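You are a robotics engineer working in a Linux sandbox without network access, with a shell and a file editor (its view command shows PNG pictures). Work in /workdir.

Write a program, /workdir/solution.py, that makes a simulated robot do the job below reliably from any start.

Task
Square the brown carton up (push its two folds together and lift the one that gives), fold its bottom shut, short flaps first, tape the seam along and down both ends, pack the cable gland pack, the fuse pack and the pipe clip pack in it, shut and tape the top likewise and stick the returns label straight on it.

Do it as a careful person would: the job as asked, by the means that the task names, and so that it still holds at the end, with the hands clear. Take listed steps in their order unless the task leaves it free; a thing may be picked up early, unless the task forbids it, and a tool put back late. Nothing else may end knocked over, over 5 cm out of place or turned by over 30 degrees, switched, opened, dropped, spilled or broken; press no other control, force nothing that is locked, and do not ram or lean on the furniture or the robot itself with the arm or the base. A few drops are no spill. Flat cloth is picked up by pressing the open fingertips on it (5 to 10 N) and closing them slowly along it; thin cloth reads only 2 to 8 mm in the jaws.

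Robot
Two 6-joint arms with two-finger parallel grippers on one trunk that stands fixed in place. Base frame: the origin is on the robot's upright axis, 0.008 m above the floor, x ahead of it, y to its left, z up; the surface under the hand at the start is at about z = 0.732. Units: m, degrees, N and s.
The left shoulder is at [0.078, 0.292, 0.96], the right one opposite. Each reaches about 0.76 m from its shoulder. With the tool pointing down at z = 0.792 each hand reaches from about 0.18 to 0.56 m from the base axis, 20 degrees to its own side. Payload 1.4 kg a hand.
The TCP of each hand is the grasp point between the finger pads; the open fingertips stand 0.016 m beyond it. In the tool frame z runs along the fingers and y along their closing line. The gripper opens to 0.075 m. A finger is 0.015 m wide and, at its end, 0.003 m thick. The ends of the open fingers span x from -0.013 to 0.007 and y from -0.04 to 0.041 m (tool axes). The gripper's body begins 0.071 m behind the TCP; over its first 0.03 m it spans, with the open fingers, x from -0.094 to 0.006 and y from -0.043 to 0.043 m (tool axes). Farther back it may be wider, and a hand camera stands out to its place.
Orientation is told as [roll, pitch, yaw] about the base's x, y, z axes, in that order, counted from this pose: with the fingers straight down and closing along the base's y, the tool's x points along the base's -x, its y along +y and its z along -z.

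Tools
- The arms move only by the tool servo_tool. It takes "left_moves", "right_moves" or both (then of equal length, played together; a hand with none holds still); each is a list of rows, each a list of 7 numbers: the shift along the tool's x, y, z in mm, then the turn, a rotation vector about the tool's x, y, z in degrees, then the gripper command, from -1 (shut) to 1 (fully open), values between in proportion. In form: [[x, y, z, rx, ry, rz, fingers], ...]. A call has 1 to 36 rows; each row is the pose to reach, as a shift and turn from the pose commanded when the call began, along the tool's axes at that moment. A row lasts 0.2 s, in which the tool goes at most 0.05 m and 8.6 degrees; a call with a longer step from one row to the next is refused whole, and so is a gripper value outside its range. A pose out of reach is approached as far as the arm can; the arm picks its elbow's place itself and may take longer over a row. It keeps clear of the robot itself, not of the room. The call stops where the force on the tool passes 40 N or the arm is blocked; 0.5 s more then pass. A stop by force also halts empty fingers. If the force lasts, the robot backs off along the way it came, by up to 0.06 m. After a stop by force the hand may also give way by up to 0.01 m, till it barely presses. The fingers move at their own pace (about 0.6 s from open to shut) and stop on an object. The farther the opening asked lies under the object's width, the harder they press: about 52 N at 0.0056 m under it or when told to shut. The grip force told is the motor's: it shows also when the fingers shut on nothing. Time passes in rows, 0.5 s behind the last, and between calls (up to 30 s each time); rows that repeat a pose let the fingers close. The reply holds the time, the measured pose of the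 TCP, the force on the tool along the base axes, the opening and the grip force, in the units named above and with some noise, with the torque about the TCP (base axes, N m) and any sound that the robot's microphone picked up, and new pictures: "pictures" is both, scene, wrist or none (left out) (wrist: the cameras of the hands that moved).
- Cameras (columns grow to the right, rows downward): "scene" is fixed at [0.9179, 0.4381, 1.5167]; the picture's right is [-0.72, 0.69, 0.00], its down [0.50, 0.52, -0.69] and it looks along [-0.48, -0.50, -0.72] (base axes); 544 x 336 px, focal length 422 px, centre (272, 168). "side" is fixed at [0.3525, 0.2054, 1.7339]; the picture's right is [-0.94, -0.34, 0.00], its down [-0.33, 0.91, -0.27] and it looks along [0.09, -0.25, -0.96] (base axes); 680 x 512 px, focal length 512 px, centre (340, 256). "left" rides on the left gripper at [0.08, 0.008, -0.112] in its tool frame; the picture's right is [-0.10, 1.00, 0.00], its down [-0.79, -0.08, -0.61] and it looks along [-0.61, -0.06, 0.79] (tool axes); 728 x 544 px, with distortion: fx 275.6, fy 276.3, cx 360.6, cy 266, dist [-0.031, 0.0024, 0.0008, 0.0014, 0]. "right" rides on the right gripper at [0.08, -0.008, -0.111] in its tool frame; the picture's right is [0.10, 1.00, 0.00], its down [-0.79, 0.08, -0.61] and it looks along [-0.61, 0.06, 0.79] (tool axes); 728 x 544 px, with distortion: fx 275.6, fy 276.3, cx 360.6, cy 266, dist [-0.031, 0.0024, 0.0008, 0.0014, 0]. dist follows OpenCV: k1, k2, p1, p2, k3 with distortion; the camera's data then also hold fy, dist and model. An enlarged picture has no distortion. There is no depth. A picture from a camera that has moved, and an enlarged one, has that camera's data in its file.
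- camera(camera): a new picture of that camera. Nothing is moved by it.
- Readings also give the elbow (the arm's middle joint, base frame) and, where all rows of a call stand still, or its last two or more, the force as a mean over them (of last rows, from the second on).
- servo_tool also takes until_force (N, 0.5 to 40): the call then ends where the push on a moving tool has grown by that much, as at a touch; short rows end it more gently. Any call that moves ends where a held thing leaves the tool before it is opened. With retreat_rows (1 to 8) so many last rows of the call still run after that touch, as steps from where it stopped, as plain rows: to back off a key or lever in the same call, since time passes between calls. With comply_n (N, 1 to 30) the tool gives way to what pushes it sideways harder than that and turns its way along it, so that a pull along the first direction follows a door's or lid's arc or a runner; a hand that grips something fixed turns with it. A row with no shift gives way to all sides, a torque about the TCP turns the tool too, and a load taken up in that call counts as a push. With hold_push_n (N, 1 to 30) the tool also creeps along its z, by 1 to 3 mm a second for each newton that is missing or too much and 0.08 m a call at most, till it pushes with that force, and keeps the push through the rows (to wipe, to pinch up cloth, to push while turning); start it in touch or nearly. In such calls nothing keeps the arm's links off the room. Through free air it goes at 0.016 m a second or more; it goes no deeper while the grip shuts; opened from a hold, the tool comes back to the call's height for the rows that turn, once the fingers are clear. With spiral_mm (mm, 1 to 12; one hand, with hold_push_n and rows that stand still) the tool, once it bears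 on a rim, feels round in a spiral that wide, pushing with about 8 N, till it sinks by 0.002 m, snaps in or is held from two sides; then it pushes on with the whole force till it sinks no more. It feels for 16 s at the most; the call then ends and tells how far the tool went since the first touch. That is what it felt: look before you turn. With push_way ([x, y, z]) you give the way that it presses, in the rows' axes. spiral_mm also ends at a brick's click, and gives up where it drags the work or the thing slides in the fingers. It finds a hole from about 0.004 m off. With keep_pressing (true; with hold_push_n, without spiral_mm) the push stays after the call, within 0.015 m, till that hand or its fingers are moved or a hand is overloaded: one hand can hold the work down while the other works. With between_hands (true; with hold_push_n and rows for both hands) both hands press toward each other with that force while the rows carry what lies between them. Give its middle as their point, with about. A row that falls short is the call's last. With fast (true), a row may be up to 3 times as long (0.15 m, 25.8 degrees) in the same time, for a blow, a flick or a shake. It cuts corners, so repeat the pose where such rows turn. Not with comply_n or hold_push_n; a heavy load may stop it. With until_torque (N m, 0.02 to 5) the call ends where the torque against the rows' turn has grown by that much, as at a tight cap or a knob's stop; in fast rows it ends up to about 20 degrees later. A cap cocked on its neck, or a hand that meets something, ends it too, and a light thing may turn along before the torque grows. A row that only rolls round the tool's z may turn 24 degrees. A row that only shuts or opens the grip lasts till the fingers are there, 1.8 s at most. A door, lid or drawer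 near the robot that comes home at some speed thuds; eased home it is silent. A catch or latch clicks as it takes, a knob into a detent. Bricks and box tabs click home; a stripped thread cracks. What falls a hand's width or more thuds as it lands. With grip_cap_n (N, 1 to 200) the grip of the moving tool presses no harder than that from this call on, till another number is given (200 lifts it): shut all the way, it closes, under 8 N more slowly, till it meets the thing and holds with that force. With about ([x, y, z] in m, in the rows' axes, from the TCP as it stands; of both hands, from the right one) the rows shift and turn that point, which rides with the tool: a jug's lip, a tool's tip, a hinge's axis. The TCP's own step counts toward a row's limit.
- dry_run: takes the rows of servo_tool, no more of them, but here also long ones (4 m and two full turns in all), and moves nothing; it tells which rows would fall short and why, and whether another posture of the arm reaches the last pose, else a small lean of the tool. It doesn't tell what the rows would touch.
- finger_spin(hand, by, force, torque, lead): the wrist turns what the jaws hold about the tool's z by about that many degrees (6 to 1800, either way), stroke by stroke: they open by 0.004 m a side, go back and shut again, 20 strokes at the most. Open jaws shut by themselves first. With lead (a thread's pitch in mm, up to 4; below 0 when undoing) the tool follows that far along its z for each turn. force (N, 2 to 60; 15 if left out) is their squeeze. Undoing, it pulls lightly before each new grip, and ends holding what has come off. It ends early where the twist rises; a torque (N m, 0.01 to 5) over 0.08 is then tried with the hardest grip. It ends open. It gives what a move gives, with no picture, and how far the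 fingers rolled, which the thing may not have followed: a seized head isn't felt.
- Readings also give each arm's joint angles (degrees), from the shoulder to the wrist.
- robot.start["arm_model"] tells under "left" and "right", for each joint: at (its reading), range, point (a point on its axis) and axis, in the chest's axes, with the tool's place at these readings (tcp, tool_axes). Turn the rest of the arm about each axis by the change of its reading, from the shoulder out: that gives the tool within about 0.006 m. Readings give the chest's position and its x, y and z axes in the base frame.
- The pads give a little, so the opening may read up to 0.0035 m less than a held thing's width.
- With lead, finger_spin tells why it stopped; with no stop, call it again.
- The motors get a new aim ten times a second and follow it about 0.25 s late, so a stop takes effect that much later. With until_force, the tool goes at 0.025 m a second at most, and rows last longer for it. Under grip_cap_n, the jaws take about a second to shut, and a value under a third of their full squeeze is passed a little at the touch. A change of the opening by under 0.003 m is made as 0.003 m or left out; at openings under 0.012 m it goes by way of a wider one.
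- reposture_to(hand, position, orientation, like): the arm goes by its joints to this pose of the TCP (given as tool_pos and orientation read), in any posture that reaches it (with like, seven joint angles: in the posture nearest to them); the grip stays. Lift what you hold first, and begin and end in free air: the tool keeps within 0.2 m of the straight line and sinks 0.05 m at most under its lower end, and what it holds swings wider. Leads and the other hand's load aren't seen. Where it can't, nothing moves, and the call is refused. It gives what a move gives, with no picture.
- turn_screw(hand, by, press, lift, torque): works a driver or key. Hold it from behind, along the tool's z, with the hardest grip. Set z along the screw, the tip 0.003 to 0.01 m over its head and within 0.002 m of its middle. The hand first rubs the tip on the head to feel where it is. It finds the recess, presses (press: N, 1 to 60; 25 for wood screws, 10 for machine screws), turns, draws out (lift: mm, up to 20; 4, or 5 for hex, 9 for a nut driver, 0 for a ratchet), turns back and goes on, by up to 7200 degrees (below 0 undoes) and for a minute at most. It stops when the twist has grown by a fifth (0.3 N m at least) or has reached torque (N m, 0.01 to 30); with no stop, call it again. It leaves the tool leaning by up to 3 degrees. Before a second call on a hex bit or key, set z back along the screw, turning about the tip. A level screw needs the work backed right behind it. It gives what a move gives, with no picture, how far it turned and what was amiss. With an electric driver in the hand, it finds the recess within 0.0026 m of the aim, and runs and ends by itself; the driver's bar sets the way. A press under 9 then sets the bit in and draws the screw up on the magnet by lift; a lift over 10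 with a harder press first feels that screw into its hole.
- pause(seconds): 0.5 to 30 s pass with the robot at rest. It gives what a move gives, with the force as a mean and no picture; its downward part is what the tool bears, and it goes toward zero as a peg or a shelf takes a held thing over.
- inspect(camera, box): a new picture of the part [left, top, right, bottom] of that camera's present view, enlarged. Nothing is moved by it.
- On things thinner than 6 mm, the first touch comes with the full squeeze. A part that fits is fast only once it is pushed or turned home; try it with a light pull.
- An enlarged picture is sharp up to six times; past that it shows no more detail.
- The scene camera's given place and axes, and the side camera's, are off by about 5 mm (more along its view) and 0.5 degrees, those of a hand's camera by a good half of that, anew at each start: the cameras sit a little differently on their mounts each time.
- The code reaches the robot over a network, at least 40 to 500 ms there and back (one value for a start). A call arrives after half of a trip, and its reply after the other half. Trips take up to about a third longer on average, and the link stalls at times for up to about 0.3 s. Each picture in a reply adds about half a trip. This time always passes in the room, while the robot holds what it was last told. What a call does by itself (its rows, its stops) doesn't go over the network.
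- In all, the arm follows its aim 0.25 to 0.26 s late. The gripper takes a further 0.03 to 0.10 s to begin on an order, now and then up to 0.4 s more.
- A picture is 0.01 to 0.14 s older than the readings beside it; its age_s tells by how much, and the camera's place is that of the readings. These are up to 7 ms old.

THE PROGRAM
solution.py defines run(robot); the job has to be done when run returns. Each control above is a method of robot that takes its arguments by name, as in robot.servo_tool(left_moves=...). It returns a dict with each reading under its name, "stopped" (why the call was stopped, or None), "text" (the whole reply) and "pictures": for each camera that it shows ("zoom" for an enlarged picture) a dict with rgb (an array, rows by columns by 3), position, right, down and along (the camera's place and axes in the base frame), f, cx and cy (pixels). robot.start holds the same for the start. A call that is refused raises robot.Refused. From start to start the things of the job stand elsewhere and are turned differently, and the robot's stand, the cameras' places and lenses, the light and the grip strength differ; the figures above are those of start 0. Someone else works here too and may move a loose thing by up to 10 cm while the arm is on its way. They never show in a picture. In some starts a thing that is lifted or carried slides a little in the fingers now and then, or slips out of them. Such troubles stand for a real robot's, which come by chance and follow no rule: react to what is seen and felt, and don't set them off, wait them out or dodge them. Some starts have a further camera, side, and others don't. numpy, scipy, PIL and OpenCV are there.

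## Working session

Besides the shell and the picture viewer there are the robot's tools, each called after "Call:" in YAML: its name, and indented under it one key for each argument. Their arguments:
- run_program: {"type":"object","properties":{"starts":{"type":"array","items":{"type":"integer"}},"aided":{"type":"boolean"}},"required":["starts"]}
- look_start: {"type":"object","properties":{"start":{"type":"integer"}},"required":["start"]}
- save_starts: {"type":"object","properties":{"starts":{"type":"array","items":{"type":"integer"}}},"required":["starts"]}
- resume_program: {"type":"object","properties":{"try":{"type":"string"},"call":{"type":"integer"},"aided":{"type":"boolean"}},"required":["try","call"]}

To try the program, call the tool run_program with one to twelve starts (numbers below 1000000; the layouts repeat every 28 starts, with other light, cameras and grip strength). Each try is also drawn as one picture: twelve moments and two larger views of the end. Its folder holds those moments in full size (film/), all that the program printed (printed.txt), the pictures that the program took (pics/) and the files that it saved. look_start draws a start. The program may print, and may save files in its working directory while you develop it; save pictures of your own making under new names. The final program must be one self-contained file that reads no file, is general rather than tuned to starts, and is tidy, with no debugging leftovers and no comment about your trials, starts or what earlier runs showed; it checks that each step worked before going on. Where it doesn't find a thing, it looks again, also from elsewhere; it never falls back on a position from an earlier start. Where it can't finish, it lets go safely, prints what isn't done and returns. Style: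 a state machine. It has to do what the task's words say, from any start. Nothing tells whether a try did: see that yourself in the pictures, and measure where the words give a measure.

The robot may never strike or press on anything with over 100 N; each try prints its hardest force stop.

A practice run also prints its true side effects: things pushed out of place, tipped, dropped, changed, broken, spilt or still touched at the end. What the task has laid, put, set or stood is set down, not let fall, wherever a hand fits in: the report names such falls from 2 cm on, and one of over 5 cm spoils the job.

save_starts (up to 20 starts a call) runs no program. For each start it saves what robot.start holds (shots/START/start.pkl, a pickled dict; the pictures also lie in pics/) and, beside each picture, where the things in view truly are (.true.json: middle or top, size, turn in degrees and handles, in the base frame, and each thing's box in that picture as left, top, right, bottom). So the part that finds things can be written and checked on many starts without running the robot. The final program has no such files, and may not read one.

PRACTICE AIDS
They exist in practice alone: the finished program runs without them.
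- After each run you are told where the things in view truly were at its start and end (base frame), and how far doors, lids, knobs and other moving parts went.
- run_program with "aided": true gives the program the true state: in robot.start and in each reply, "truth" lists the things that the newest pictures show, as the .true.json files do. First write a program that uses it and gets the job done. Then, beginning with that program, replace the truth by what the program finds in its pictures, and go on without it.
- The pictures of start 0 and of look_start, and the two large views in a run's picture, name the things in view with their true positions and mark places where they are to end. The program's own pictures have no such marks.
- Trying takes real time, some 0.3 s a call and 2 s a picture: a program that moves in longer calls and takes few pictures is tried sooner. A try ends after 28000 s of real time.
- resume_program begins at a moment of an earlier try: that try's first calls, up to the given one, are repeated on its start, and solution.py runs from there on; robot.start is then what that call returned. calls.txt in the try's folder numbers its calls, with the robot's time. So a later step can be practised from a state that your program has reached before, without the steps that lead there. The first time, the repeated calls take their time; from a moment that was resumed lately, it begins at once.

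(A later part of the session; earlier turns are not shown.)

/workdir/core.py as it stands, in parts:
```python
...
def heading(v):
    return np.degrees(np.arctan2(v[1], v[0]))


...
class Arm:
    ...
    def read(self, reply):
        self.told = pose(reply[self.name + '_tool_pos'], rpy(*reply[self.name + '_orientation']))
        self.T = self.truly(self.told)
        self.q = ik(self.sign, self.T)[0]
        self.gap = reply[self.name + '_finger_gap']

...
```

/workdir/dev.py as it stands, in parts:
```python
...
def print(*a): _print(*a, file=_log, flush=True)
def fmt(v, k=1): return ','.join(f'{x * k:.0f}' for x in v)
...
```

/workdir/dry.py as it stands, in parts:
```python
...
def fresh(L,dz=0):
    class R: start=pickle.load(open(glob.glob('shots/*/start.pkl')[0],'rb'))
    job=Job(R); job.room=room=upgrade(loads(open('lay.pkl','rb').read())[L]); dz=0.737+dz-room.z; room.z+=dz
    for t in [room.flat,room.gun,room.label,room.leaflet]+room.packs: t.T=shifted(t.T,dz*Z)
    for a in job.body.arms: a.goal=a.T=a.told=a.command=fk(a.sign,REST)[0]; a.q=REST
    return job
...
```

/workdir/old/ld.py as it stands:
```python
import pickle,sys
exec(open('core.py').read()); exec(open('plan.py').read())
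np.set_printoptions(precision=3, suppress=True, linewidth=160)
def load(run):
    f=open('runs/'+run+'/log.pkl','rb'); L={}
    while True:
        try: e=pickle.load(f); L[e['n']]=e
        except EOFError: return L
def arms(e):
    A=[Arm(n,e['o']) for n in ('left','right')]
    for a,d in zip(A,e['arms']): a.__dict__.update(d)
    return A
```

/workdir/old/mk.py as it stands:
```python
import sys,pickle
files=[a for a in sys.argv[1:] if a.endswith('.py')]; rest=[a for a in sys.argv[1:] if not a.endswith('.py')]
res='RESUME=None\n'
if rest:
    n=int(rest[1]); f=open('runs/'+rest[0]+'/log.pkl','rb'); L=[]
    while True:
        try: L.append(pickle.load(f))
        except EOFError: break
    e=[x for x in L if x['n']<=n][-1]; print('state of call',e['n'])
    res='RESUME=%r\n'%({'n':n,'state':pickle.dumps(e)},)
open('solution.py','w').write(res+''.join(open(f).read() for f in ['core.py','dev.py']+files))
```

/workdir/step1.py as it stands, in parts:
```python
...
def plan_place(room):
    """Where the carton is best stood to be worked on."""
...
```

```bash
cd /workdir && cat job0.py job2.py job3.py job9.py
```

```text
# ---------------------------------------------------------------- the job

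LENS, AXIS, GAZE = np.array([0.08, 0, -0.112]), unit([-0.61, 0, 0.79]), unit([-0.36, 0, 0.93])
REST = np.array([0, -8, 98, 76, 90, 0.0])


class Looking:
    """Finding things, and the first two states of the job."""

    def __init__(self, robot):
        self.body = Body(robot)
        self.left, self.right = self.body.arms
        self.eyes = Eyes(self.body)
        self.room, self.packed = Room(), []
        self.carton = self.work = self.home = self.park = None

    def lookouts(self, arm, point, distances, obstacles, steep=0.55, most=400):
        """Poses from which an arm's camera looks down at a point."""
        R = ATTITUDES[(ATTITUDES @ GAZE)[:, 2] < -steep]
        poses = np.concatenate([at(point, R, LENS + d * GAZE) for d in distances])
        poses = poses[ik(arm.sign, poses[:, 0])[0][:, 1] > -20]
        far = np.abs(ik(arm.sign, poses[:, 0])[0] - arm.q).mean(1)
        other = self.body.other(arm)
        return Options(arm, poses, [obstacles + [Balls(other.balls(other.q))]], arm.gap, far / most * 10, most, touch=False)

    def rest(self, arm, obstacles, swing=0):
        self.body.travel(arm, fk(arm.sign, REST + [swing, 0, 0, 0, 0, 0])[0], obstacles, 0)

    def withdraw(self, arm):
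        """An arm stops pressing, draws back and goes to rest."""
        self.body.go(arm, [arm.goal, backed(arm.goal)], speed=0.06)
        self.rest(arm, self.obstacles())

    def survey(self):
        """Finds the flat carton and the leaflet roughly."""
        room, eyes = self.room, self.eyes
        air = [Block(pose((0.5, 0, room.z)), (2, 3, 0.24))]
        for swing in (10, -25):
            for arm in self.body.arms[::-1]:
                self.rest(arm, air, swing)
            views = {camera: eyes.view(camera) for camera in eyes.tones}
            for view in views.values():
                view.balance()
            found = [thing.candidates(list(views.values()), room.z, thing.region) for thing in (room.flat, room.leaflet)]
            if all(some and some[0][0] > 0.2 for some in found):
                room.flat.T, room.leaflet.T = (place(some[0][1], room.z) for some in found)
                eyes.tones = {camera: view.balance(app(room.flat.T, cuboid((0.3, 0.18, 0)))) for camera, view in views.items()}
                return self.measure
        raise Setback('the carton is not to be seen')

    def measure(self):
        """Calibrates arms and cameras on the flat carton and finds everything else in the same pictures."""
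        room, body, eyes = self.room, self.body, self.eyes
        middle = room.flat.T[:3, 3]
        air = [Block(pose((0.5, 0, room.z)), (2, 3, 0.19)),
               Block(room.leaflet.T @ SLANT, (0.48, 0.14, 0.36), (0, 0.04, 0.17))]
        shots = [Shot(camera, pose(), eyes.view(camera)) for camera in eyes.fixed]
        for arm in body.arms:
            options = self.lookouts(arm, middle, (0.28, 0.34, 0.41), air, most=4000)
            poses = options.poses[options.cost < options.cost.min() + 0.9, 0]
            q, chosen = ik(arm.sign, poses)[0], [0]
            while len(chosen) < 9:
                chosen.append(cdist(q / q.std(0), q[chosen] / q.std(0)).min(1).argmax())
            while chosen:
                body.travel(arm, poses[chosen.pop(np.abs(q[chosen] - arm.q).max(1).argmin())], air, 0)
                shots.append(Shot(arm.name, arm.told, eyes.view(arm.name)))
            for swing in (15, -20):
                self.rest(arm, air, swing)
                shots.append(Shot(arm.name, arm.told, eyes.view(arm.name)))
        errors, mounts, x = calibrate(shots, room.flat.pieces, [*middle[:2], heading(room.flat.T[:, 0]), room.z])
        for arm in body.arms:
            arm.calibrate(*errors[arm.name])
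        eyes.mounts = mounts
        views, room.z = [shot.view for shot in shots], x[3]

        def slots(T):
            points = np.array([[(x, y, 0.012) for x in np.linspace(-0.039, -0.031, 9)] for y in (-0.11, -0.08, 0.08, 0.11)])
            readings = [view.read('light', app(T, points)) for view in views]
            return np.mean(np.concatenate([np.ptp(light, axis=1)[seen.all(1)] for light, seen in readings]))

        room.flat.T = max((place(x + [0, 0, turn, 0], room.z) for turn in (0, 180)), key=slots)
        room.find_edge(views)
        room.leaflet.find(views, room.z, 0.2)
        for thing in [room.gun, room.label] + room.packs:
            if not thing.find(views, room.z, 0.4):
                self.seek(thing, air)
        return self.arrange

    def seek(self, thing, obstacles):
        """Looks over a thing's part of the table from several places."""
        arm = self.right if thing is self.room.gun else self.left
        for x, y in ((0.5, 0.3), (0.35, 0.5), (0.65, 0.5), (0.7, 0.1), (0.3, 0.1)):
            point = np.array([x, y if arm is self.left else -0.2 - y, self.room.z])
            self.body.travel(arm, self.lookouts(arm, point, (0.33, 0.41, 0.5), obstacles).best().poses[0], obstacles, 0)
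            if thing.find([self.eyes.view(arm.name)], self.room.z):
                return
        raise Setback('the %s is not to be seen' % thing.name)

    def glances(self, point, radius):
        """Views of a place from the fixed cameras and from the hands that face it and press on nothing."""
        views = self.eyes.close_ups(point, radius)
        for arm in self.body.arms:
            if unit(point - app(arm.T, LENS)) @ arm.T[:3, :3] @ AXIS > cos(55) and not arm.force.any():
                views.append(self.eyes.view(arm.name))
        return views

    def sight(self, thing):
        """Looks where a thing is now. Returns whether it was seen at once and where it was before."""
        was, middle = thing.T, app(thing.T, thing.middle)
        views = self.glances(middle, 0.13 + thing.size.max() / 2)
        for view in views:
            if self.carton and apart(view.T, self.carton.B)[0] < apart(view.T, pose(middle))[0]:
                view.hidden |= view.mask(self.carton.pieces())
        if not thing.find(views, self.room.z):
            self.seek(thing, self.obstacles())
            return False
        distance, angle = apart(was, thing.T)
        return distance < 0.015 and angle < 10

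    def obstacles(self, *without):
        return self.room.around(*without) + (self.carton.blocks() if self.carton else [self.room.flat.block()])

    def glimpse(self, loose=()):
        return self.carton.find(self.glances(self.carton.B[:3, 3], 0.27), loose)

    def locate(self, loose=()):
        """Looks where the opened carton is, how square, and how its loose flaps stand."""
        for arm in (None, *self.body.arms):
            if arm:
                middle, obstacles = self.carton.B[:3, 3], self.obstacles()
                self.body.travel(arm, self.lookouts(arm, middle, (0.3, 0.36, 0.43), obstacles).best().poses[0], obstacles)
            if self.glimpse(loose):
                return self.carton.B
        raise Setback('the carton is not as it should be')

    def fetch(self, arm, thing, planner):
        """Lifts a thing as the planner says, and returns where that has it go. If it slides in the fingers it is taken anew."""
        body, load = self.body, thing.load
        for _ in range(7):
            taken, held, spot = planner()
            body.travel(arm, backed(thing.T @ taken), self.obstacles(), load.gap)
            if not self.sight(thing):
                continue
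            T = thing.T @ taken
            body.go(arm, backed(T, 0.05), speed=0.1)
            body.settle(arm)
            body.go(arm, T, speed=0.06)
            if np.linalg.norm(arm.error()) < 0.012:
                body.settle(arm, tries=1)
                if abs(body.grip(arm, 0, load.force) - load.width) < 0.005:
                    thing.held = held
                    body.go(thing.burden(arm, held), shifted(T, 0.018 * Z), speed=0.08)
                    if self.feel(arm, thing) < 0.008:
                        return spot
                    if thing.held is not None:
                        body.go(arm, shifted(arm.goal, (thing.T - arm.T @ inv(thing.held))[2, 3] * Z), speed=0.05)
            self.release(arm, thing)
            self.sight(thing)
        raise Setback('the %s cannot be taken' % thing.name)

    def put(self, arm, thing, spot):
        """Carries what an arm holds to a spot, sets it down and lets go of it."""
        body = self.body
        body.travel(arm, shifted(spot @ thing.held, 0.025 * Z), self.obstacles())
        if self.feel(arm, thing) == np.inf:
            raise Setback('the %s has slipped from the hand' % thing.name)
        body.go(arm, shifted(spot @ thing.held, 0.012 * Z), speed=0.1)
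        body.settle(arm)
        body.go(arm, shifted(spot @ thing.held, -0.001 * Z), speed=0.04)
        self.release(arm, thing)
        thing.T = spot
        self.sight(thing)

    def bring(self, ways):
        """Takes the arms to their waypoints through free air, the left one first."""
        obstacles = self.obstacles()
        if self.left.clearance(ik(1, ways[self.left].T)[0], [Balls(self.right.balls(self.right.q))]) < 0.05:
            self.rest(self.right, obstacles, 10)
        for arm, way in ways.items():
            self.body.travel(arm, way.T, obstacles, way.gap)

    def slide(self, arms, path, points, around):
        """Fingertips press on top of a thing, at points of it, and lead it along a path."""
        body = self.body
        plans = dict(zip(arms, plan_slide(arms, path, points, around)))
        self.bring({arm: Way(shifted(plan.poses[0], 0.03 * Z), gap=0) for arm, plan in plans.items()})
        body.move(**{arm.name: [plan.poses[0], Way(plan.poses[0], -6 * Z)] for arm, plan in plans.items()}, speed=0.05)
        body.move(**{arm.name: [Way(T, 4.5 * unit(T[:3, 3] - S[:3, 3]) - 6 * Z) for S, T in zip(plan.poses, plan.poses[1:])]
                     for arm, plan in plans.items()}, speed=0.06)
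        ends = {arm.name: shifted(arm.goal, arm.error()) for arm in arms}
        body.move(**{name: [Way(T, -4 * Z), T, shifted(T, 0.04 * Z)] for name, T in ends.items()}, speed=0.1)

    def put_aside(self, pack, claimed):
        """Moves a pack to within easy reach and off the claimed points. One that lies too far to be taken is drawn nearer."""
        arm, room = self.left, self.room
        if not in_reach(arm, room, pack):
            path = plan_draw(room, pack, self.obstacles(pack)[1:])
            self.slide([arm], path, [pack.size[2] * Z], room.around())
            pack.T = path[-1]
            self.body.travel(arm, self.lookouts(arm, pack.T[:3, 3], (0.25, 0.33), self.obstacles()).best().poses[0], self.obstacles())
            self.sight(pack)
        self.put(arm, pack, self.fetch(arm, pack, lambda: plan_aside(arm, room, pack, self.work, claimed, self.obstacles(pack))))

    def feel(self, arm, thing):
        """Looks how a thing lies in the hand. Returns how far it has slid, which is endless if it is gone."""
        was = thing.held
        arm.carry()
        thing.held = thing.find_hold(self.eyes.view(arm.name), arm.T) if arm.gap > 0.01 else None
        if thing.held is None:
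            return np.inf
        thing.burden(arm, thing.held)
        distance, angle = apart(was, thing.held)
        return max(distance, angle / 1000)

    def release(self, arm, thing):
        arm.carry()
        thing.held = None
        self.body.go(arm, arm.goal)
        self.body.grip(arm, thing.load.gap)
        self.body.go(arm, backed(arm.goal), speed=0.1)


class Folding(Squaring):
    """Folding the flaps of whichever end is up."""

    def fold_short_flaps(self):
        """Both hands push them in at once, and past level, since they spring back."""
        body, B = self.body, self.locate((0, 2))
        plans = plan_shorts(body.arms, B, self.room.around())
        self.bring({arm: Way(plan.poses[0], gap=short_gap(0)) for arm, plan in zip(body.arms, plans)})
        for angle, force in ((0, 0), (20, 3.5), (40, 4.5), (60, 4.5), (75, 4), (90, 3), (102, 2.5), (114, 2.5)):
            body.move(*(Way(short_poses(B, side, plan.poses[0, :3, :3], [angle])[0],
                            -force * flap_frame(B, side, angle)[:3, 0], short_gap(angle))
                        for plan, side in zip(plans, (2, 0))), speed=0.08)
            if not body.settle(*body.arms, within=0.012):
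                raise Setback('a short flap does not follow')
        body.wait(8)
        body.move(*([short_poses(B, side, plan.poses[0, :3, :3], [angle])[0] for angle in (90, 65)] for plan, side in zip(plans, (2, 0))), speed=0.08)
        body.move(*(backed(arm.goal, 0.08) for arm in body.arms), speed=0.1)
        self.carton.upper = (68, 0, 68, 0)
        return self.fold_long_flaps

    def fold_long_flaps(self):
        """The far flap goes half way and keeps the short ones down while the near one is shut. Let go, they spring
        back only part of the way."""
        body, (left, right), B, around = self.body, self.body.arms, self.locate((1, 3)), self.room.around()
        fold, hold = plan_far_flap(body.arms, B, around)
        self.bring({left: Way(fold.poses[0], gap=STRIDES[0].gap), right: Way(hold.poses[0], gap=0)})
        for stride, mine, other in list(zip(STRIDES, fold.poses, hold.poses))[1:]:
            down = -3 * Z * (stride.up < 0.01)
            body.move(Way(mine, down, stride.gap), Way(other, down), speed=0.08)
        if body.grip(left, 0, 30) > 0.007:
            body.go(right, hold.poses[0], speed=0.1)
            hold = plan_free(right, B, around, left)
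            body.travel(right, hold.poses[0], self.obstacles())
            body.go(right, [hold.poses[1], Way(hold.poses[1], -7 * Z)], speed=0.06, rest=5)
            if left.gap > 0.007:
                raise Setback('the far long flap is caught')
        pinch = left.T
        body.move(Way(pinch, -5 * Z), hold.poses[0], speed=0.1)
        self.carton.upper = (90, 57, 90, 0)
        left.carry(contact=app(inv(pinch) @ B, [-0.005, 0.06, 0.06]))
        force = self.shut_flap(right, 3, 0.75, lambda angle: turned(pinch, app(pinch, TIP + 0.012 * X), B[:3, 0], -20 * ramp(angle, 25, 60)))
        left.carry()
        body.move([Way(left.T, gap=0.008), Way(shifted(left.T, 0.008 * B[:3, 1] + 0.018 * Z), gap=0.05)],
                  Way(right.goal, -(force + 4) * Z), speed=0.06, rest=2)
        body.go(left, backed(left.goal, 0.07), speed=0.1)
        self.carton.upper = (90, 32, 90, 90)
        self.shut_flap(left, 1, 0.4, lambda angle: right.goal)
        body.wait(5)
        body.move(*([shifted(arm.T, on_long_flap(B, side, 52, off) - on_long_flap(B, side, 90)) for off in (0.005, 0.04)]
                    for arm, side in ((left, 1), (right, 3))), speed=0.06)
        self.carton.upper = (88, 52, 88, 52)
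        return self.take_gun

    def shut_flap(self, arm, side, share, beside):
        """A fingertip shuts a long flap with the force that this is found to take, which is returned. The other
        hand, which is on the carton, takes a share of that force and tells how the carton gives way."""
        body, carton, other, around = self.body, self.carton, self.body.other(arm), self.room.around()
        T = plan_push(arm, carton, side, around, other).poses[0]
        body.travel(arm, T, around + carton_blocks(carton.B, carton.upper), 0)
        self.glimpse()
        B, R, first = carton.B, T[:3, :3], carton.upper[side]
        force, down, before = 0, other.force, other.error()
        body.go(arm, at(on_long_flap(B, side, first, 0.008), R)[0], speed=0.06)
        body.settle(arm, tries=1)
        for turn in (4, 9, 15, 22, 30, 38, 47, 58, 69, 80, 90):
            if first + turn <= 90:
                inward, force = -flap_frame(B, side, first + turn)[:3, 0], force + np.interp(turn, [22, 38], [2.3, 0.7])
                spot = on_long_flap(B, side, first + turn) + (other.error() - before) * [1, 1, 0]
                body.move(**{arm.name: Way(at(spot, R)[0], force * inward),
                             other.name: Way(beside(first + turn), down - share * force * inward * [1, 1, 0])}, speed=0.06)
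                force = arm.resistance(inward)
                if force > 18 or np.linalg.norm(arm.error()) > 0.025:
                    raise Setback('a long flap is caught')
        return force


class Taping(Folding):
    """Taping the seam of whichever end is up."""

    def turn_gun(self):
        """The wrist cannot take the gun in the working hold as it lies, so it is first laid down turned."""
        gun = self.room.gun
        self.home = gun.T
        self.park = self.fetch(self.right, gun, lambda: plan_park(self.right, self.room, self.work))
        self.put(self.right, gun, self.park)
        return self.fold_short_flaps

    def take_gun(self):
        self.fetch(self.right, self.room.gun, lambda: (WORKING_HOLD, WORKING_HOLD, None))
        return self.cover

    def cover(self):
        """The left hand shuts both long flaps and stays on them."""
        body, arm, gun, B = self.body, self.left, self.room.gun, self.locate((1, 3))
        R = plan_cover(arm, B, self.room.around(), gun_balls(self.right, gun, B, [(0.03, ON_TOP, -18)])).poses[0, :3, :3]
        body.travel(arm, shifted(covering(B, R, 45).T, 0.05 * Z), self.obstacles(), OPEN)
        body.go(arm, covering(B, R, 40), speed=0.08)
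        body.settle(arm, tries=1)
        force = 0
        for angle in (52, 60, 68, 76, 84, 90):
            body.go(arm, covering(B, R, angle, force + 2.5), speed=0.06, rest=1)
            force = min(20, arm.resistance(-Z))
        body.go(arm, covering(B, R, 90, 25), speed=0.06, rest=1)
        if not -0.035 < arm.error()[2] < 0.004:
            raise Setback('the long flaps do not shut')
        self.carton.upper = SHUT
        self.glimpse()
        return self.start_tape

    def roll(self, stations, pitch, force=0.0, toward=None):
        """Leads the roller through stations (x, z) of the carton's frame, pressing toward a direction of that frame.
        If the left hand is on the carton it pushes against that."""
        B, (left, right) = self.carton.B, self.body.arms
        normals = [] if toward is None else [B[:3, :3] @ toward]
        push = force * sum(normals, 0 * Z)
        brace = Way(left.goal, [*(-0.6 * push[:2]), left.force[2]]) if left.force.any() else None
        for x, z in stations:
            right.correct(normals)
            self.body.move(brace, Way(gun_at(B, x, z, pitch) @ self.room.gun.held, push), speed=0.03)
            if right.gap < 0.01:
                raise Setback('the tape gun has slipped from the hand')
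            if np.linalg.norm(right.error()) > 0.025:
                raise Setback('the roller is off the seam')

    def stick(self, stations, pitch, toward):
        """Rolls the tape on. Where no rip tells that more of it has come off the roll, the roller presses harder."""
        missed = 0
        for k, station in enumerate(stations):
            for force in (3, 6.5, 7.5, 9, 10.5)[k > 0:]:
                self.roll([station], pitch, force, toward)
                if 'rip' in self.body.heard:
                    break
            else:
                missed += 1
        if missed > 1:
            raise Setback('the tape does not stick')

    def start_tape(self):
        """Tapes up the right end and as far along the seam as the left hand leaves room."""
        self.body.travel(self.right, gun_at(self.carton.B, 0.16, 0, -35) @ self.room.gun.held, self.obstacles())
        self.feel(self.right, self.room.gun)
        self.roll([(0.14, 0), (0.134, 0)], -35)
        self.stick([(ON_WALL, z) for z in LEG], -35, -X)
        self.roll([(ON_WALL, 0.043)], -35, 3, -X)
        self.roll([(ON_WALL, 0.05)], -35, 1.5, -X)
        self.roll([(0.128, 0.06), (0.127, 0.069), (0.122, 0.072)], -35)
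        self.roll([(0.114, 0.072)], -26)
        self.roll([(0.104, 0.069)], -18)
        self.stick([(x, ON_TOP) for x in SEAM[:4]], -18, -Z)
        self.withdraw(self.left)
        return self.finish_tape

    def finish_tape(self):
        """Tapes the rest of the seam and down the left end, and draws the gun away until the tape parts."""
        body, (left, right), gun, B = self.body, self.body.arms, self.room.gun, self.locate()
        self.stick([(x, ON_TOP) for x in SEAM[4:]], -18, -Z)
        self.roll([(-0.103, ON_TOP)], -18, 3, -Z)
        self.roll([(-0.108, ON_TOP)], -18, 1.5, -Z)
        self.roll([(-0.114, 0.07)], -12)
        self.roll([(-0.126, 0.069)], -4)
        self.roll([(-0.133, 0.06), (-0.133, 0.042)], 5)
        steady = plan_steady(left, B, self.room.around(), gun_balls(right, gun, B, [(-0.128, ON_TOP, 5), (-ON_WALL, 0, 5)])).poses[0]
        body.travel(left, backed(steady, 0.03), self.obstacles(), 0)
        body.go(left, [steady, Way(steady, -10 * Z), Way(steady, -20 * Z)], speed=0.04)
        self.stick([(-ON_WALL, z) for z in LEG[::-1]], 5, X)
        self.roll([(-ON_WALL, 0), (-0.15, 0)], 5)
        body.go(right, plan_cut(right, gun, B, self.obstacles(), left).poses[-1], speed=0.04)
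        if 'snap' not in body.heard:
            raise Setback('the tape has not parted')
        self.withdraw(left)
        return self.park_gun

    def park_gun(self):
        self.put(self.right, self.room.gun, self.park)
        return self.return_gun if self.packed else self.turn_over

    def return_gun(self):
        gun = self.room.gun
        self.put(self.right, gun, self.fetch(self.right, gun, lambda: plan_return(self.right, gun, self.home, self.obstacles(gun))))
        return self.take_label


class Job(STEPS):
    """The state machine. Each state is a method that returns the next one."""

    def run(self, state):
        while state:
            state = self.enter(state)

    def enter(self, state):
        return state()


def run(robot):
    job = Job(robot)
    job.run(job.survey)
```

```bash
cd /workdir && cat dev.py mk.py x1.py lg && ls runs | tail -12
```

```text
# ================================================================ development harness (not part of the final program)
import pickle, io, time, traceback
np.set_printoptions(precision=3, suppress=True, linewidth=160)
_G = globals(); _print = print; _log = _pk = None
def print(*a): _print(*a, file=_log, flush=True)
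def fmt(v, k=1): return ','.join(f'{x * k:.0f}' for x in v)
class D: n = 0; truth = {}; fresh = {}; job = None; o = None; pics = 0; t0 = time.time(); views = []
class Counted:
    def __init__(s, r): s.r = r; s.start = r.start; s.Refused = r.Refused
    def __getattr__(s, name):
        def call(**kw):
            D.n += 1
            return getattr(s.r, name)(**kw)
        return call
class Pk(pickle.Pickler):
    def persistent_id(s, o):
        if isinstance(o, Counted): return 'robot'
        if isinstance(o, type) and _G.get(o.__name__) is o: return o.__name__
def dumps(o):
    f = io.BytesIO(); Pk(f).dump(o); return f.getvalue()
def loads(b, robot=None):
    u = pickle.Unpickler(io.BytesIO(b)); u.persistent_load = lambda n: robot if n == 'robot' else _G[n]; return u.load()
def _vget(v):
    d = dict(v.__dict__, colours={}); d['rgb'] = cv2.imencode('.jpg', (v.rgb / v.gains).clip(0, 255).round().astype('u1'), [1, 97, 7, 0x111111])[1]; d['hidden'] = cv2.imencode('.png', v.hidden)[1]; return d
def _vset(v, d):
    v.__dict__.update(d); v.rgb = cv2.imdecode(d['rgb'], 1).astype('f4') * v.gains; v.hidden = cv2.imdecode(d['hidden'], 0)
View.__getstate__, View.__setstate__ = _vget, _vset
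def patch(cls):
    def deco(f):
        old = getattr(cls, f.__name__); setattr(cls, f.__name__, lambda s, *a, **k: f(old, s, *a, **k)); return _G.get(f.__name__)
    return deco
def record(kind, **k): pickle.dump((kind, D.n, dumps(dict(k, truth=D.truth, fresh=list(D.fresh)))), _pk); _pk.flush()
def carton_text():
    c = D.fresh.get('brown carton')
    d = {''.join(w[0] for w in n.split()[2:]): t['now'] for n, t in D.fresh.items() if 'now' in t}
    w = d.get('lw', d.get('rw', 180 - d.get('bw', 999)))
    return 'wall %.0f ' % w + ' '.join(f'{k}={v:.0f}' for k, v in sorted(d.items()) if k[-1] == 'f' and abs(v) > 1.5) + (' @%s y%.0f t%.0f' % (fmt(np.add(c['centre'], D.fresh.get('brown carton back wall', c)['centre']), 500), c['yaw'], c['tilt']) if c else '')
def arm_text(a): return f"{a.name[0]} {fmt(app(a.T, a.contact), 1000)} e {fmt(a.error(), 1000)} F {fmt(a.push())} g {a.gap * 1000:.0f}"
def hooks():
    @patch(Body)
    def take(old, s, o):
        D.fresh = {t['name']: t for t in o.get('truth') or []}; D.truth.update(D.fresh); D.o = o
        if o.get('stopped'): print('!STOP', D.n, o['stopped'][:150])
        for k in o:
            if 'out of reach' in k: print('!SHORT', D.n, k[:5], str(o[k])[-90:])
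        h = re.findall('heard: (.*)', o.get('text', ''))
        if h and h != ['rip']: print('!SOUND', D.n, h)
        return old(s, o) if 'left_tool_pos' in o else o
    @patch(Body)
    def play(old, s, rows, options):
        for arm in rows[0]:
            T = np.array([r[arm][0] for r in rows]); T = T[leeway(arm.sign, T).argmin()]
            if leeway(arm.sign, T) < 0.01: print('!reach', D.n + 1, arm.name, ik(arm.sign, T)[0].round(0))
        r = old(s, rows, options)
        who = [f for f in traceback.extract_stack() if f.name not in ('play', '<lambda>', 'move', 'go')][-1]
        print(' ', D.n, who.name, ' | '.join(arm_text(a) for a in rows[0]), '#', carton_text(), 'rip' * ('rip' in s.heard))
        record('move', arms=s.arms); return r
    @patch(Eyes)
    def view(old, s, camera, box=None):
        v = old(s, camera, box); v.n = D.n; record('view', view=v, camera=camera, arms=s.body.arms); return v
    @patch(Carton)
    def find(old, s, views, loose):
        r = old(s, views, loose); print('~', D.n, 'carton', r, len(views), 'share %.2f' % D.share, fmt(s.B[:3, 3], 1000), 'y%.1f c%.0f' % (heading(s.B[:, 0]), s.corner), fmt(s.upper), '#', carton_text()); record('fit', views=[v.n for v in views], pieces=carton_pieces(s.B, s.upper, s.lower, s.corner)); return r
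    @patch(Thing)
    def find(old, s, views, *a):
        r = old(s, views, *a)
        if s.T is not None: record('fit', views=[v.n for v in views], pieces=[app(s.T, p) for p in s.pieces])
        if len(views) < 9: t = D.truth.get(s.name.replace('tape', 'blue tape').replace('carton', 'brown carton')); print('~', D.n, s.name, r, len(views), 'share %.2f' % D.share, r and (fmt(s.T[:2, 3], 1000), round(heading(s.T[:, 0]))), t and (fmt(t['centre'], 1000), t['yaw']))
        return r
    @patch(Thing)
    def find_hold(old, s, view, tool):
        r = old(s, view, tool); t = D.fresh.get(s.name.replace('tape', 'blue tape'))
        if r is not None: record('fit', views=[view.n], pieces=[app(tool @ inv(r), p) for p in s.pieces]); d = inv(s.held) @ r
        print('~', D.n, 'hold', r is not None and (fmt(d[:3, 3], 1000), fmt(rotvec(d[:3, :3])), fmt(app(tool @ inv(r), s.middle), 1000)), t and (fmt(t['centre'], 1000), t['tilt'])); return r
    def fit2(*a, fit=fit):
        r = fit(*a); D.share = r[1]; return r
    _G['fit'] = fit2
    @patch(Job)
    def enter(old, s, state):
        record('state', job=s, state=state.__name__); print('=', D.n, state.__name__, '%.0fs' % (time.time() - D.t0), carton_text())
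        if state.__name__ in UNTIL and D.n > (RESUME or {'n': 0})['n']:
            UNTIL.remove(state.__name__)
            if state.__name__ not in UNTIL: return None
        try: return old(s, state)
        except Setback as e:
            print('!SETBACK', D.n, e, [f.name + ':%d' % f.lineno for f in traceback.extract_tb(e.__traceback__) if f.name not in ('enter', '<lambda>')]); raise
def upgrade(room):
    room.packs.sort(key=lambda p: -p.size[2])
    things = lambda r: [r.flat, r.gun, r.label, r.leaflet] + r.packs
    for old, new in zip(things(room), things(Room())): old.__dict__ = {**new.__dict__, **{k: v for k, v in old.__dict__.items() if k in ('T', 'held')}}
    return room
def run(robot):
    global _log, _pk
    _log, _pk = open('log.txt', 'w'), open('log.pkl', 'wb'); hooks(); robot = Counted(robot)
    if RESUME:
        e = loads(RESUME['state'], robot); job, state, D.n, D.truth = e['job'], RESUME.get('as') or e['state'], RESUME['n'], e['truth']; upgrade(job.room); job.__dict__.setdefault('packed', [])
    else: job, state = Job(robot), 'survey'
    D.job = job; job.body.take(robot.start)
    try: job.run(getattr(job, state))
    except Setback: pass
    except Exception: print('!CRASH', traceback.format_exc())
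    print('= end', D.n, '%.0fs' % (time.time() - D.t0), carton_text())
"""mk.py [until=state,..] [try state[#k]] [as=state] [extra.py ..] | final"""
import sys,pickle,glob,re
def source():
    s=''.join(open(f).read() for f in ['core.py','plan.py','see.py','room.py']+sorted(glob.glob('step?.py'))+sorted(glob.glob('job?.py')))
    return s.replace('STEPS',re.findall(r'^class (\w+)',s.split('class Job(')[0],re.M)[-1])
def records(run):
    f=open('runs/'+run+'/log.pkl','rb')
    while True:
        try: yield pickle.load(f)
        except EOFError: return
if __name__=='__main__':
    A=sys.argv[1:]
    if A==['final']: open('solution.py','w').write(source()); sys.exit()
    kw=dict(a.split('=') for a in A if '=' in a); rest=[a for a in A if '=' not in a and not a.endswith('.py')]; res=None
    if rest:
        ns=[int(l.split()[1]) for l in open('runs/%s/log.txt'%rest[0]) if l.startswith('= ') and l.split()[2]==rest[1].split('#')[0]]
        n=ns[int((rest[1]+'#0').split('#')[1])]; res={'n':n,'state':[b for k,m,b in records(rest[0]) if k=='state' and m==n and rest[1].split('#')[0].encode() in b][0],'as':kw.get('as')}; print('resume',rest[0],n)
    open('solution.py','w').write(source()+'\nRESUME=%r\nUNTIL=%r\n'%(res,kw.get('until','').split(','))+''.join(open(f).read() for f in ['dev.py']+[a for a in A if a.endswith('.py')]))
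def tape(self):
    body, B, L = self.body, self.carton.B, self.left
    bx = B[:3, 0]; R0 = L.goal[:3, :3]; print('~', B[:3, :3].T @ R0[:, 2], L.gap)
    for d in (0, 12, 24, -15):
        R = rot(B[:3, 1], d) @ R0; w = covering(B, R, 90, 20); print('~ pitch', d, leeway(1, w.T))
        if leeway(1, w.T) < 3: continue
        body.go(L, w, speed=0.03); self.eyes.close_up('scene', app(L.T, TIP), 0.035)
        for f in (3, 6, 9, 0, -3, -6, -9, 0):
            body.go(L, Way(w.T, w.force + f * bx), rest=2)
Job.tape = tape
#!/usr/bin/env python3
"""lg run from to [flags]: log lines between states or call numbers. flags: p position, e error, F force, g gap, l/r one arm, - only events"""
import sys,re,glob
run,a,b=sys.argv[1:4]; fl=(sys.argv[4:] or ['e'])[0]; on=False; last=set(); out=[]; n=0; pw=''
for l in open(glob.glob('runs/'+run.replace('_','_start') +'/log.txt')[0]):
    w=l.split()
    if not w: continue
    if w[0].isdigit(): n=int(w[0])
    if w[0]=='=' and w[2]==a or a.isdigit() and n>=int(a): on=True
    if on and out and (w[0]=='=' and w[2]==b or b.isdigit() and n>int(b)): break
    if not on or w[1:2]==['travel']: continue
    l,_,t=l.strip().partition('#'); t=t.replace('wall ','w').replace('f=','').split(); new=[x for x in t if x not in last or x=='rip']; last=set(t) or last
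    if w[0].isdigit():
        if '-' in fl: continue
        l=w[0]+(' '+w[1])*(w[1]!=pw); pw=w[1]
        for m in re.finditer(r'([lr]) (\S+) e (\S+) F (\S+) g (\S+)',' '.join(w)):
            if m[1] in fl or not set('lr')&set(fl): l+=' '+m[1]+' '.join(k*(k!='e')+v for k,v in zip('peFg',m.groups()[1:]) if k in fl)
    out.append(' '.join([l.strip()[:160]]+new).replace('-0,','0,'))
print(' | '.join(out))
071_start47
072_start47
073_start47
074_start47
075_start47
076_start47
077_start47
078_start47
079_start47
080_start47
081_start47
082_start47
```

```bash
cd /workdir && cat dry.py drystub.py sub.py && cat job1.py job4.py job5.py
```

```text
"""dry.py RUN state [as] | dry.py L[,L..]|all [dz] : run the job with perfect arms and eyes"""
import os; os.environ['OMP_NUM_THREADS']='1'
exec(open('ld.py').read())
OUT=[]
def play(s,rows,options):
    for a in rows[0]:
        a.T=a.told=a.goal; a.command=rows[-1][a][0]; a.q=ik(a.sign,a.T)[0]
        a.gap=max(a.order,getattr(a,'width',0))
        if a.order>0.011: a.width=0; a.gap=a.order
        l=leeway(a.sign,np.array([r[a][0] for r in rows])).min()
        if l<0.01: OUT.append('reach(%s %s %.0f)'%([f for f in traceback.extract_stack() if f.name not in ('play','move','go')][-1].name,a.name[0],l))
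    s.heard='rip snap'; return True
Body.play=play; Body.wait=lambda s,t:None
def grip(s,arm,gap,cap=200):
    f=sys._getframe(1).f_locals; arm.order=gap
    arm.width=(f['load'].width if 'load' in f else 0.004) if gap==0 else 0; arm.gap=max(gap,arm.width); return arm.gap
Body.grip=grip
Eyes.view=lambda *a,**k:None; Eyes.close_ups=lambda *a:[]; Looking.glances=lambda *a:[]
Carton.find=Thing.find=lambda *a,**k:True; Thing.find_hold=lambda s,*a:s.held
if os.path.exists('drystub.py'): exec(open('drystub.py').read())
def go(job,name,until=()):
    OUT.clear(); st=getattr(job,name); t=time.time()
    try:
        while st and st.__name__ not in until: name=st.__name__; st=st()
        r='ok'
    except Setback as e: r='SETBACK %s %s'%(e,[f.name for f in traceback.extract_tb(e.__traceback__)][1:])
    return '%s %s %.0fs %s'%(name,r,time.time()-t,' '.join(dict.fromkeys(OUT)))
def fresh(L,dz=0):
    class R: start=pickle.load(open(glob.glob('shots/*/start.pkl')[0],'rb'))
    job=Job(R); job.room=room=upgrade(loads(open('lay.pkl','rb').read())[L]); dz=0.737+dz-room.z; room.z+=dz
    for t in [room.flat,room.gun,room.label,room.leaflet]+room.packs: t.T=shifted(t.T,dz*Z)
    for a in job.body.arms: a.goal=a.T=a.told=a.command=fk(a.sign,REST)[0]; a.q=REST
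    return job
def resumed(run,name):
    job=state(run,name.split('#')[0],int((name+'#0').split('#')[1]))['job']; upgrade(job.room); job.__dict__.setdefault('packed',[])
    for a in job.body.arms: a.width=a.gap*(a.order==0)
    return job
def one(a):
    try: return '%d %s'%(a[0],go(fresh(*a),'arrange'))
    except Exception: return '%d %s'%(a[0],traceback.format_exc()[-700:])
if __name__=='__main__' and len(sys.argv)>1:
    A=sys.argv[1:]
    if '_' in A[0]:
        print(go(resumed(*A[:2]),A[-1].split('#')[0]))
    else:
        import multiprocessing as mp
        with mp.Pool() as p: print('\n'.join(p.map(one,[(L,float((A+[0])[1])) for L in (range(28) if A[0]=='all' else map(int,A[0].split(',')))],1)))
@patch(Looking)
def put_aside(old,s,pack,c): OUT.append('aside'+pack.name[0]+'2'*bool(s.carton)); return old(s,pack,c)
@patch(Looking)
def slide(old,s,arms,*a): OUT.append('slide%d'%len(arms)); return old(s,arms,*a)
import re
def sub(f,*pairs):
    s=open(f).read()
    for a,b in zip(pairs[::2],pairs[1::2]):
        assert s.count(a)>=1,(f,a); s=s.replace(a,b)
    open(f,'w').write(s)
def put(f,code):
    """replace (or append) the functions/methods given in code"""
    s=open(f).read(); ind=re.match(r'\n*( *)',code).group(1)
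    for part in re.split(r'\n+(?=%s(?:def|class) )'%ind,code.strip('\n')):
        head=re.match(r' *(?:def|class) \w+',part).group()
        m=re.search(r'^%s\b.*?(?=\n+ {0,%d}\S|\n*\Z)'%(re.escape(head),len(ind)),s,re.M|re.S)
        s=s[:m.start()]+part+s[m.end():] if m else s.rstrip('\n')+('\n\n' if ind else '\n\n\n')+part+'\n'
    open(f,'w').write(s)


class Squaring(Looking):
    """From the flat carton to the tube that stands bottom up."""

    def arrange(self):
        """Makes room: puts packs aside and slides the flat carton to where both hands can get at its folds."""
        room, body = self.room, self.body
        self.work = plan_place(room)
        for _ in range(4):
            self.sight(room.flat)
            path, claimed = plan_layout(body.arms, room, self.work)
            for pack in room.packs:
                if pack.block().distance(claimed).min() < 0.01:
                    self.put_aside(pack, claimed)
            if len(path) == 1:
                return self.square
            across = 0.1 * path[3, 1, :3]
            self.slide(body.arms, path, [0.01 * Z + across, 0.011 * Z - across], room.around())
            room.flat.T = path[-1]
        raise Setback('the flat carton does not slide into place')

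    def square(self):
        """Pushes the folds together, lifts the right one, and folds the carton well past square, since it springs back."""
        body, room = self.body, self.room
        slants = rate_squaring(body.arms, room.flat.T[None], room.around(*room.packs))[1][0]

        def ways(stage, force, down=(0, 0), raised=0.0):
            A, B = (room.flat.T @ T for T in at_folds(*stage, slants=slants))
            push = force * unit(app(B, TIP) - app(A, TIP))
            return (Way(A, push * [1, 1, 0] - down[0] * Z, 0),
                    Way(shifted(B, raised * Z), -push - down[1] * Z, 0.015 if stage[0] < 40 else 0.025))

        def squeeze(*steps, speed=0.06):
            for step in steps:
                body.move(*ways(*step), speed=speed)
            return np.linalg.norm(app(self.left.T, TIP) - app(self.right.T, TIP))

        def let_go():
            body.move(*(backed(arm.goal, 0.05) for arm in body.arms), speed=0.1)

        flat, beside = (2,), (2, 0, 0.035, 0.009)
        self.bring({arm: Way(shifted(way.T, 0.04 * Z), gap=way.gap) for arm, way in zip(body.arms, ways(beside, 0))})
        if not self.sight(room.flat):
            return self.arrange
        span = squeeze((beside, 0), (beside, 0, (4, 3)), (flat, 8, (4, 3)), (flat, 12, (5, 4)), speed=0.05)
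        squeeze((flat, 14, (5, -1), 0.02), (flat, 21, (6, -1), 0.03), speed=0.04)
        if squeeze(((18,), 20, (5, 0)), ((26,), 16, (4, 0)), ((34,), 13, (4, 0))) > span - 0.018:
            squeeze(((18,), 13, (4, 0)), (flat, 10), (beside, 0))
            let_go()
            raise Setback('the carton has not opened')
        squeeze(((45,), 9, (4, 0)), ((57,), 6, (4, 0)), ((70,), 5, (3, 0)))
        squeeze(*((overfolded(corner), 5, (-0.5, -0.5)) for corner in (90, 110, 125, 140)), speed=0.08)
        body.wait(8)
        squeeze(((120, 22, 0.08), 3), ((97, 0, 0.09), 1.5), ((88, 0, 0.09), 0.5), ((80, 0, 0.09, 0.012), 0))
        let_go()
        self.carton = Carton(room.flat.T @ LYING)
        self.locate()
        return self.stand

    def stand(self):
        """Takes the lying tube by the upper flap of its bottom and stands it on its other end."""
        body, arm, carton = self.body, self.left, self.carton
        path = stand_path(carton.B, self.work)
        poses = plan_stand(arm, path, carton.corner, self.room.around()).poses
        self.rest(self.right, self.obstacles(), 15)
        body.travel(arm, poses[0], self.obstacles(), 0.05)
        body.go(arm, [poses[1], Way(shifted(poses[1], 0.005 * Z), gap=0.018)], speed=0.1)
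        if body.grip(arm, 0, 40) < 0.001:
            raise Setback('the flap was missed')
        arm.carry(1.0, app(inv(poses[2]), path[1, :3, 3]))
        body.go(arm, list(poses[2:-2]), speed=0.12)
        body.settle(arm)
        body.go(arm, poses[-2], speed=0.04)
        arm.carry()
        body.go(arm, [poses[-2], Way(poses[-2], gap=0.012)], rest=3)
        body.grip(arm, 0.05)
        body.go(arm, poses[-1], speed=0.1)
        carton.B = shifted(self.work, 0.1265 * Z)
        self.locate()
        return self.turn_gun


class Packing(Taping):
    """Turning the carton over and filling it."""

    def turn_over(self):
        """From here on the carton's frame points to its top."""
        self.carton = Carton(self.carton.B @ pose(R=rot(X, 180)), 180 - self.carton.corner, OPENED, SHUT)
        return self.turn

    def turn(self):
        """Lifted between two fingertips, off its middle, the carton swings round by a quarter turn."""
        body, B = self.body, self.locate()
        if B[2, 2] > 0.5:
            return self.take_pack
        pivot, there = QUARTERS[int(B[2, 2] > -0.5)]
        path, plans = plan_turn(body.arms, B, self.work @ there, pivot, self.room.z, self.room.around())

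        def lead(k, squeeze, lift=0.0, speed=0.06):
            body.move(*(Way(plan.poses[k], arm.sign * squeeze * path[k][:3, 0] + lift * Z) for arm, plan in zip(body.arms, plans)), speed=speed)

        self.bring({arm: Way(plan.poses[0], gap=0) for arm, plan in zip(body.arms, plans)})
        body.settle(*body.arms)
        for squeeze in (0, 3, 7):
            lead(1, squeeze)
        for k in (2, 3, 4):
            lead(k, 7, 0.5, 0.04)
        for k, squeeze in ((4, 3), (4, 0), (5, 0)):
            lead(k, squeeze)
        self.carton.B = self.work @ there
        for arm in body.arms:
            self.rest(arm, self.obstacles())
        return self.turn

    def take_pack(self):
        arm, room = self.left, self.room
        pack = next((pack for pack in room.packs if pack not in self.packed), None)
        if pack is None:
            return self.fold_short_flaps
        try:
            plan_packing(arm, room, pack, self.carton)
        except Setback:
            self.put_aside(pack, app(self.carton.B, rim(0.3, 0.24, FLOOR)))
        self.fetch(arm, pack, lambda: plan_packing(arm, room, pack, self.carton))
        return self.stow_pack

    def stow_pack(self):
        body, arm, B = self.body, self.left, self.locate()
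        pack = next(pack for pack in self.room.packs if pack.held is not None)
        self.rest(self.right, self.obstacles(), 10)
        body.travel(arm, way_in(arm, B, pack, pack.held)[0], self.obstacles())
        if self.feel(arm, pack) == np.inf:
            raise Setback('the %s has slipped from the hand' % pack.name)
        poses = list(way_in(arm, B, pack, pack.held))
        for T in poses[:-1]:
            body.go(arm, T, speed=0.06)
            body.settle(arm, tries=2)
        body.go(arm, [poses[-1], Way(poses[-1], -1.5 * Z)], speed=0.04)
        arm.carry()
        pack.T, pack.held = arm.T @ inv(pack.held), None
        body.go(arm, arm.goal)
        body.grip(arm, pack.size[1] + 0.007)
        body.go(arm, poses[-2::-1], speed=0.06)
        self.rest(arm, self.obstacles(), -20)
        body.travel(self.right, self.lookouts(self.right, app(B, [0.03, 0, 0]), (0.33, 0.38), self.obstacles(), 0.97).best().poses[0], self.obstacles())
        self.glimpse()
        self.packed.append(pack)
        return self.take_pack


class Labelling(Packing):
    """Sticking the label on the shut top."""

    def take_label(self):
        body, arm, label = self.body, self.left, self.room.label
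        self.locate()
        self.rest(self.right, self.obstacles())
        body.travel(arm, plan_label(arm, self.room, self.carton).poses[0], self.obstacles(), 0.02)
        poses = plan_label(arm, self.room, self.carton).poses
        body.settle(arm)
        body.go(arm, poses[1], speed=0.04)
        body.settle(arm)
        body.grip(arm, 0, 20)
        body.go(arm, poses[2], speed=0.04)
        arm.carry(balls=[(*(d * poses[2, 2, :3] + 0.016 * Z), 0.035) for d in (-0.03, -0.07)])
        body.travel(arm, poses[3], self.obstacles())
        arm.carry()
        body.settle(arm)
        self.glances(app(arm.T, TIP), 0.15)
        body.go(arm, list(poses[4:]), speed=0.04)
        return self.press_label

    def press_label(self):
        """The right fingertip presses each third of the label on, and holds it while the left hand comes off the glue."""
        body, (left, right), B = self.body, self.body.arms, self.carton.B
        spots = plan_press(right, self.carton, self.room.around(), left)
        body.travel(right, spots[0, 0], self.obstacles(), 0)
        for k, (above, on) in enumerate(spots):
            body.go(right, [above, on, Way(on, -7 * Z)], speed=0.04, rest=3)
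            if k == 1:
                body.go(right, Way(on, -13 * Z))
                body.grip(left, 0.012)
                body.go(left, shifted(left.goal, -0.05 * B[:3, 0]), speed=0.025)
                self.withdraw(left)
            body.go(right, [on, above], speed=0.06)
        self.withdraw(right)
        self.locate()
```

```bash
cd /workdir && grep -n "def plan_place" -A22 step1.py && cat > t.py <<'E'
import sys; sys.argv=sys.argv[:1]
exec(open('dry.py').read())
W={}
for L in range(28):
    j=fresh(L); W[L]=plan_place(j.room); print(L, fmt(W[L][:2,3],1000), round(heading(W[L][:,0])),end=' | ') if 0 else _print(L, fmt(W[L][:2,3],1000), round(heading(W[L][:,0])),end=' | ')
pickle.dump(W,open('works.pkl','wb'))
E
python3 t.py; cat ld.py
```

```text
88:def plan_place(room):
89-    """Where the carton is best stood to be worked on."""
90-    spots = places(np.arange(0.38, 0.55, 0.01), np.arange(-0.26, -0.03, 0.01), (-42, -46, -50, -54), room.z)
91-    off = (spots[:, :2, 3] - [0.46, -0.13]) / [0.04, 0.07]
92-    cost = dot(off, off) + ((heading(spots[:, :, 0].T) + 50) / 6) ** 2
93-    outline = rim(0.228, 0.158, 0.03)
94-    for thing, wanted in ((room.leaflet, 0.06), (room.label, 0.08)):
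95-        cost += np.exp((wanted - spacing(spots, outline, [thing.block()])) / 0.02)
96-    cost += np.exp((0.115 - room.inset(spots[:, :3, 3])) / 0.015)
97-    return spots[cost.argmin()]
98-
99-
100-def rate_squaring(arms, spots, around):
101-    """For each place of the flat carton, the cost of squaring it there and the slants of the two tools."""
102-    slants = np.arange(0, 31, 10)
103-    stages = np.array([[at_folds(*stage, slants=(slant, slant)) for stage in
104-                        ((2, 0, 0.035, 0.012), (70,), overfolded(135), (85, 0, 0.09, 0.03))] for slant in slants])
105-    costs = np.array([Options(arm, (spots[:, None, None] @ stages[:, :, k]).reshape(-1, 4, 4, 4), [around[1:]] * 4, 0.015,
106-                              np.tile((slants / 22) ** 2, len(spots)), 5000, False).rating.reshape(len(spots), -1)
107-                      for k, arm in enumerate(arms)])
108-    return costs.min(2).sum(0), slants[costs.argmin(2)].T
109-
110-
0 460,-130 -50 | 1 470,-130 -50 | 2 460,-130 -50 | 3 450,-150 -50 | 4 460,-130 -50 | 5 460,-130 -50 | 6 460,-130 -50 | 7 450,-140 -50 | 8 410,-110 -50 | 9 470,-130 -50 | 10 450,-140 -50 | 11 460,-130 -50 | 12 440,-120 -50 | 13 460,-130 -50 | 14 460,-130 -50 | 15 450,-130 -50 | 16 460,-140 -50 | 17 460,-130 -50 | 18 460,-130 -50 | 19 430,-140 -50 | 20 460,-130 -50 | 21 450,-120 -50 | 22 440,-120 -50 | 23 460,-130 -50 | 24 460,-130 -50 | 25 450,-140 -50 | 26 440,-150 -50 | 27 510,-170 -50 | import mk,sys,glob
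exec(compile(mk.source()+open('dev.py').read(),'solution.py','exec')); print=_print
def load(run,kind): return [(n,loads(b)) for k,n,b in mk.records(run) if k==kind]
def state(run,name,k=0): return [e for n,e in load(run,'state') if e['state']==name][k]
def draw(v,*shapes,w=None):
    im=(v.rgb*(1-0.4*v.hidden[...,None]*[0,1,0])).clip(0,255).astype('u1')[...,::-1].copy()
    for pieces,c in zip(shapes,[(0,255,0),(0,0,255),(255,0,255)]*9):
        for p in v.project(v.outline(pieces,0.006)[0]): cv2.circle(im,(int(p[0]+.5),int(p[1]+.5)),1,c,-1)
    return im
def sheet(ims,cols,w):
    h=w*3//4; o=[]
    for i in ims:
        k=min(w/i.shape[1],h/i.shape[0]); i=cv2.resize(i,None,fx=k,fy=k,interpolation=cv2.INTER_AREA)[:h,:w]; c=np.zeros((h,w,3),'u1'); c[:i.shape[0],:i.shape[1]]=i; o.append(c)
    o+=[o[0]*0]*(-len(o)%cols); cv2.imwrite('v/m.png',np.vstack([np.hstack(o[i:i+cols]) for i in range(0,len(o),cols)]))
def true_pose(name,T):
    t=T[{'carton':'brown carton','tape gun':'blue tape gun'}.get(name,name)]; R=rot(Z,t['yaw'])
    p=np.array(t['centre'])+R@{'carton':[.075,0,0],'tape gun':[.038,.003,0],'leaflet':[0,-.0965,0]}.get(name,[0,0,0]); p[2]=T['fuse pack']['foot_top_z'][0]
    return pose(p,R)
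def exact(T):
    ref={'':(0,0),' left wall':(-.035,0),' back wall':(.15,0),' right wall':(.185,0)}
    for e,s in (('top',1),('bottom',-1)): ref.update({' front %s flap'%e:(0,s*.088),' back %s flap'%e:(.15,s*.088),' left %s flap'%e:(-.035,s*.0845),' right %s flap'%e:(.185,s*.0845)})
    a=np.array([(*v,0) for k,v in ref.items() if 'brown carton'+k in T])-[.075,0,0]; b=np.array([T['brown carton'+k]['centre'] for k in ref if 'brown carton'+k in T])
    r=least_squares(lambda x:(app(place(x,0),a)-b)[:,:2].ravel(),[*b.mean(0)[:2],T['brown carton']['yaw']]); return np.r_[r.x,T['brown carton']['centre'][2]-.002]
def fits(run,*ns,w=400,cols=4):
    V={n:e['view'] for n,e in [(n,loads(b)) for k,n,b in mk.records(run) if k=='view' and any(m-5<=n<=m for m in ns)]}
    sheet([draw(V[k],e['pieces']) for n,e in load(run,'fit') if n in ns for k in e['views']],cols,w)
def arms_at(run,m): return [loads(b)['arms'] for k,n,b in mk.records(run) if k in('move','view') and n==m][0]
```

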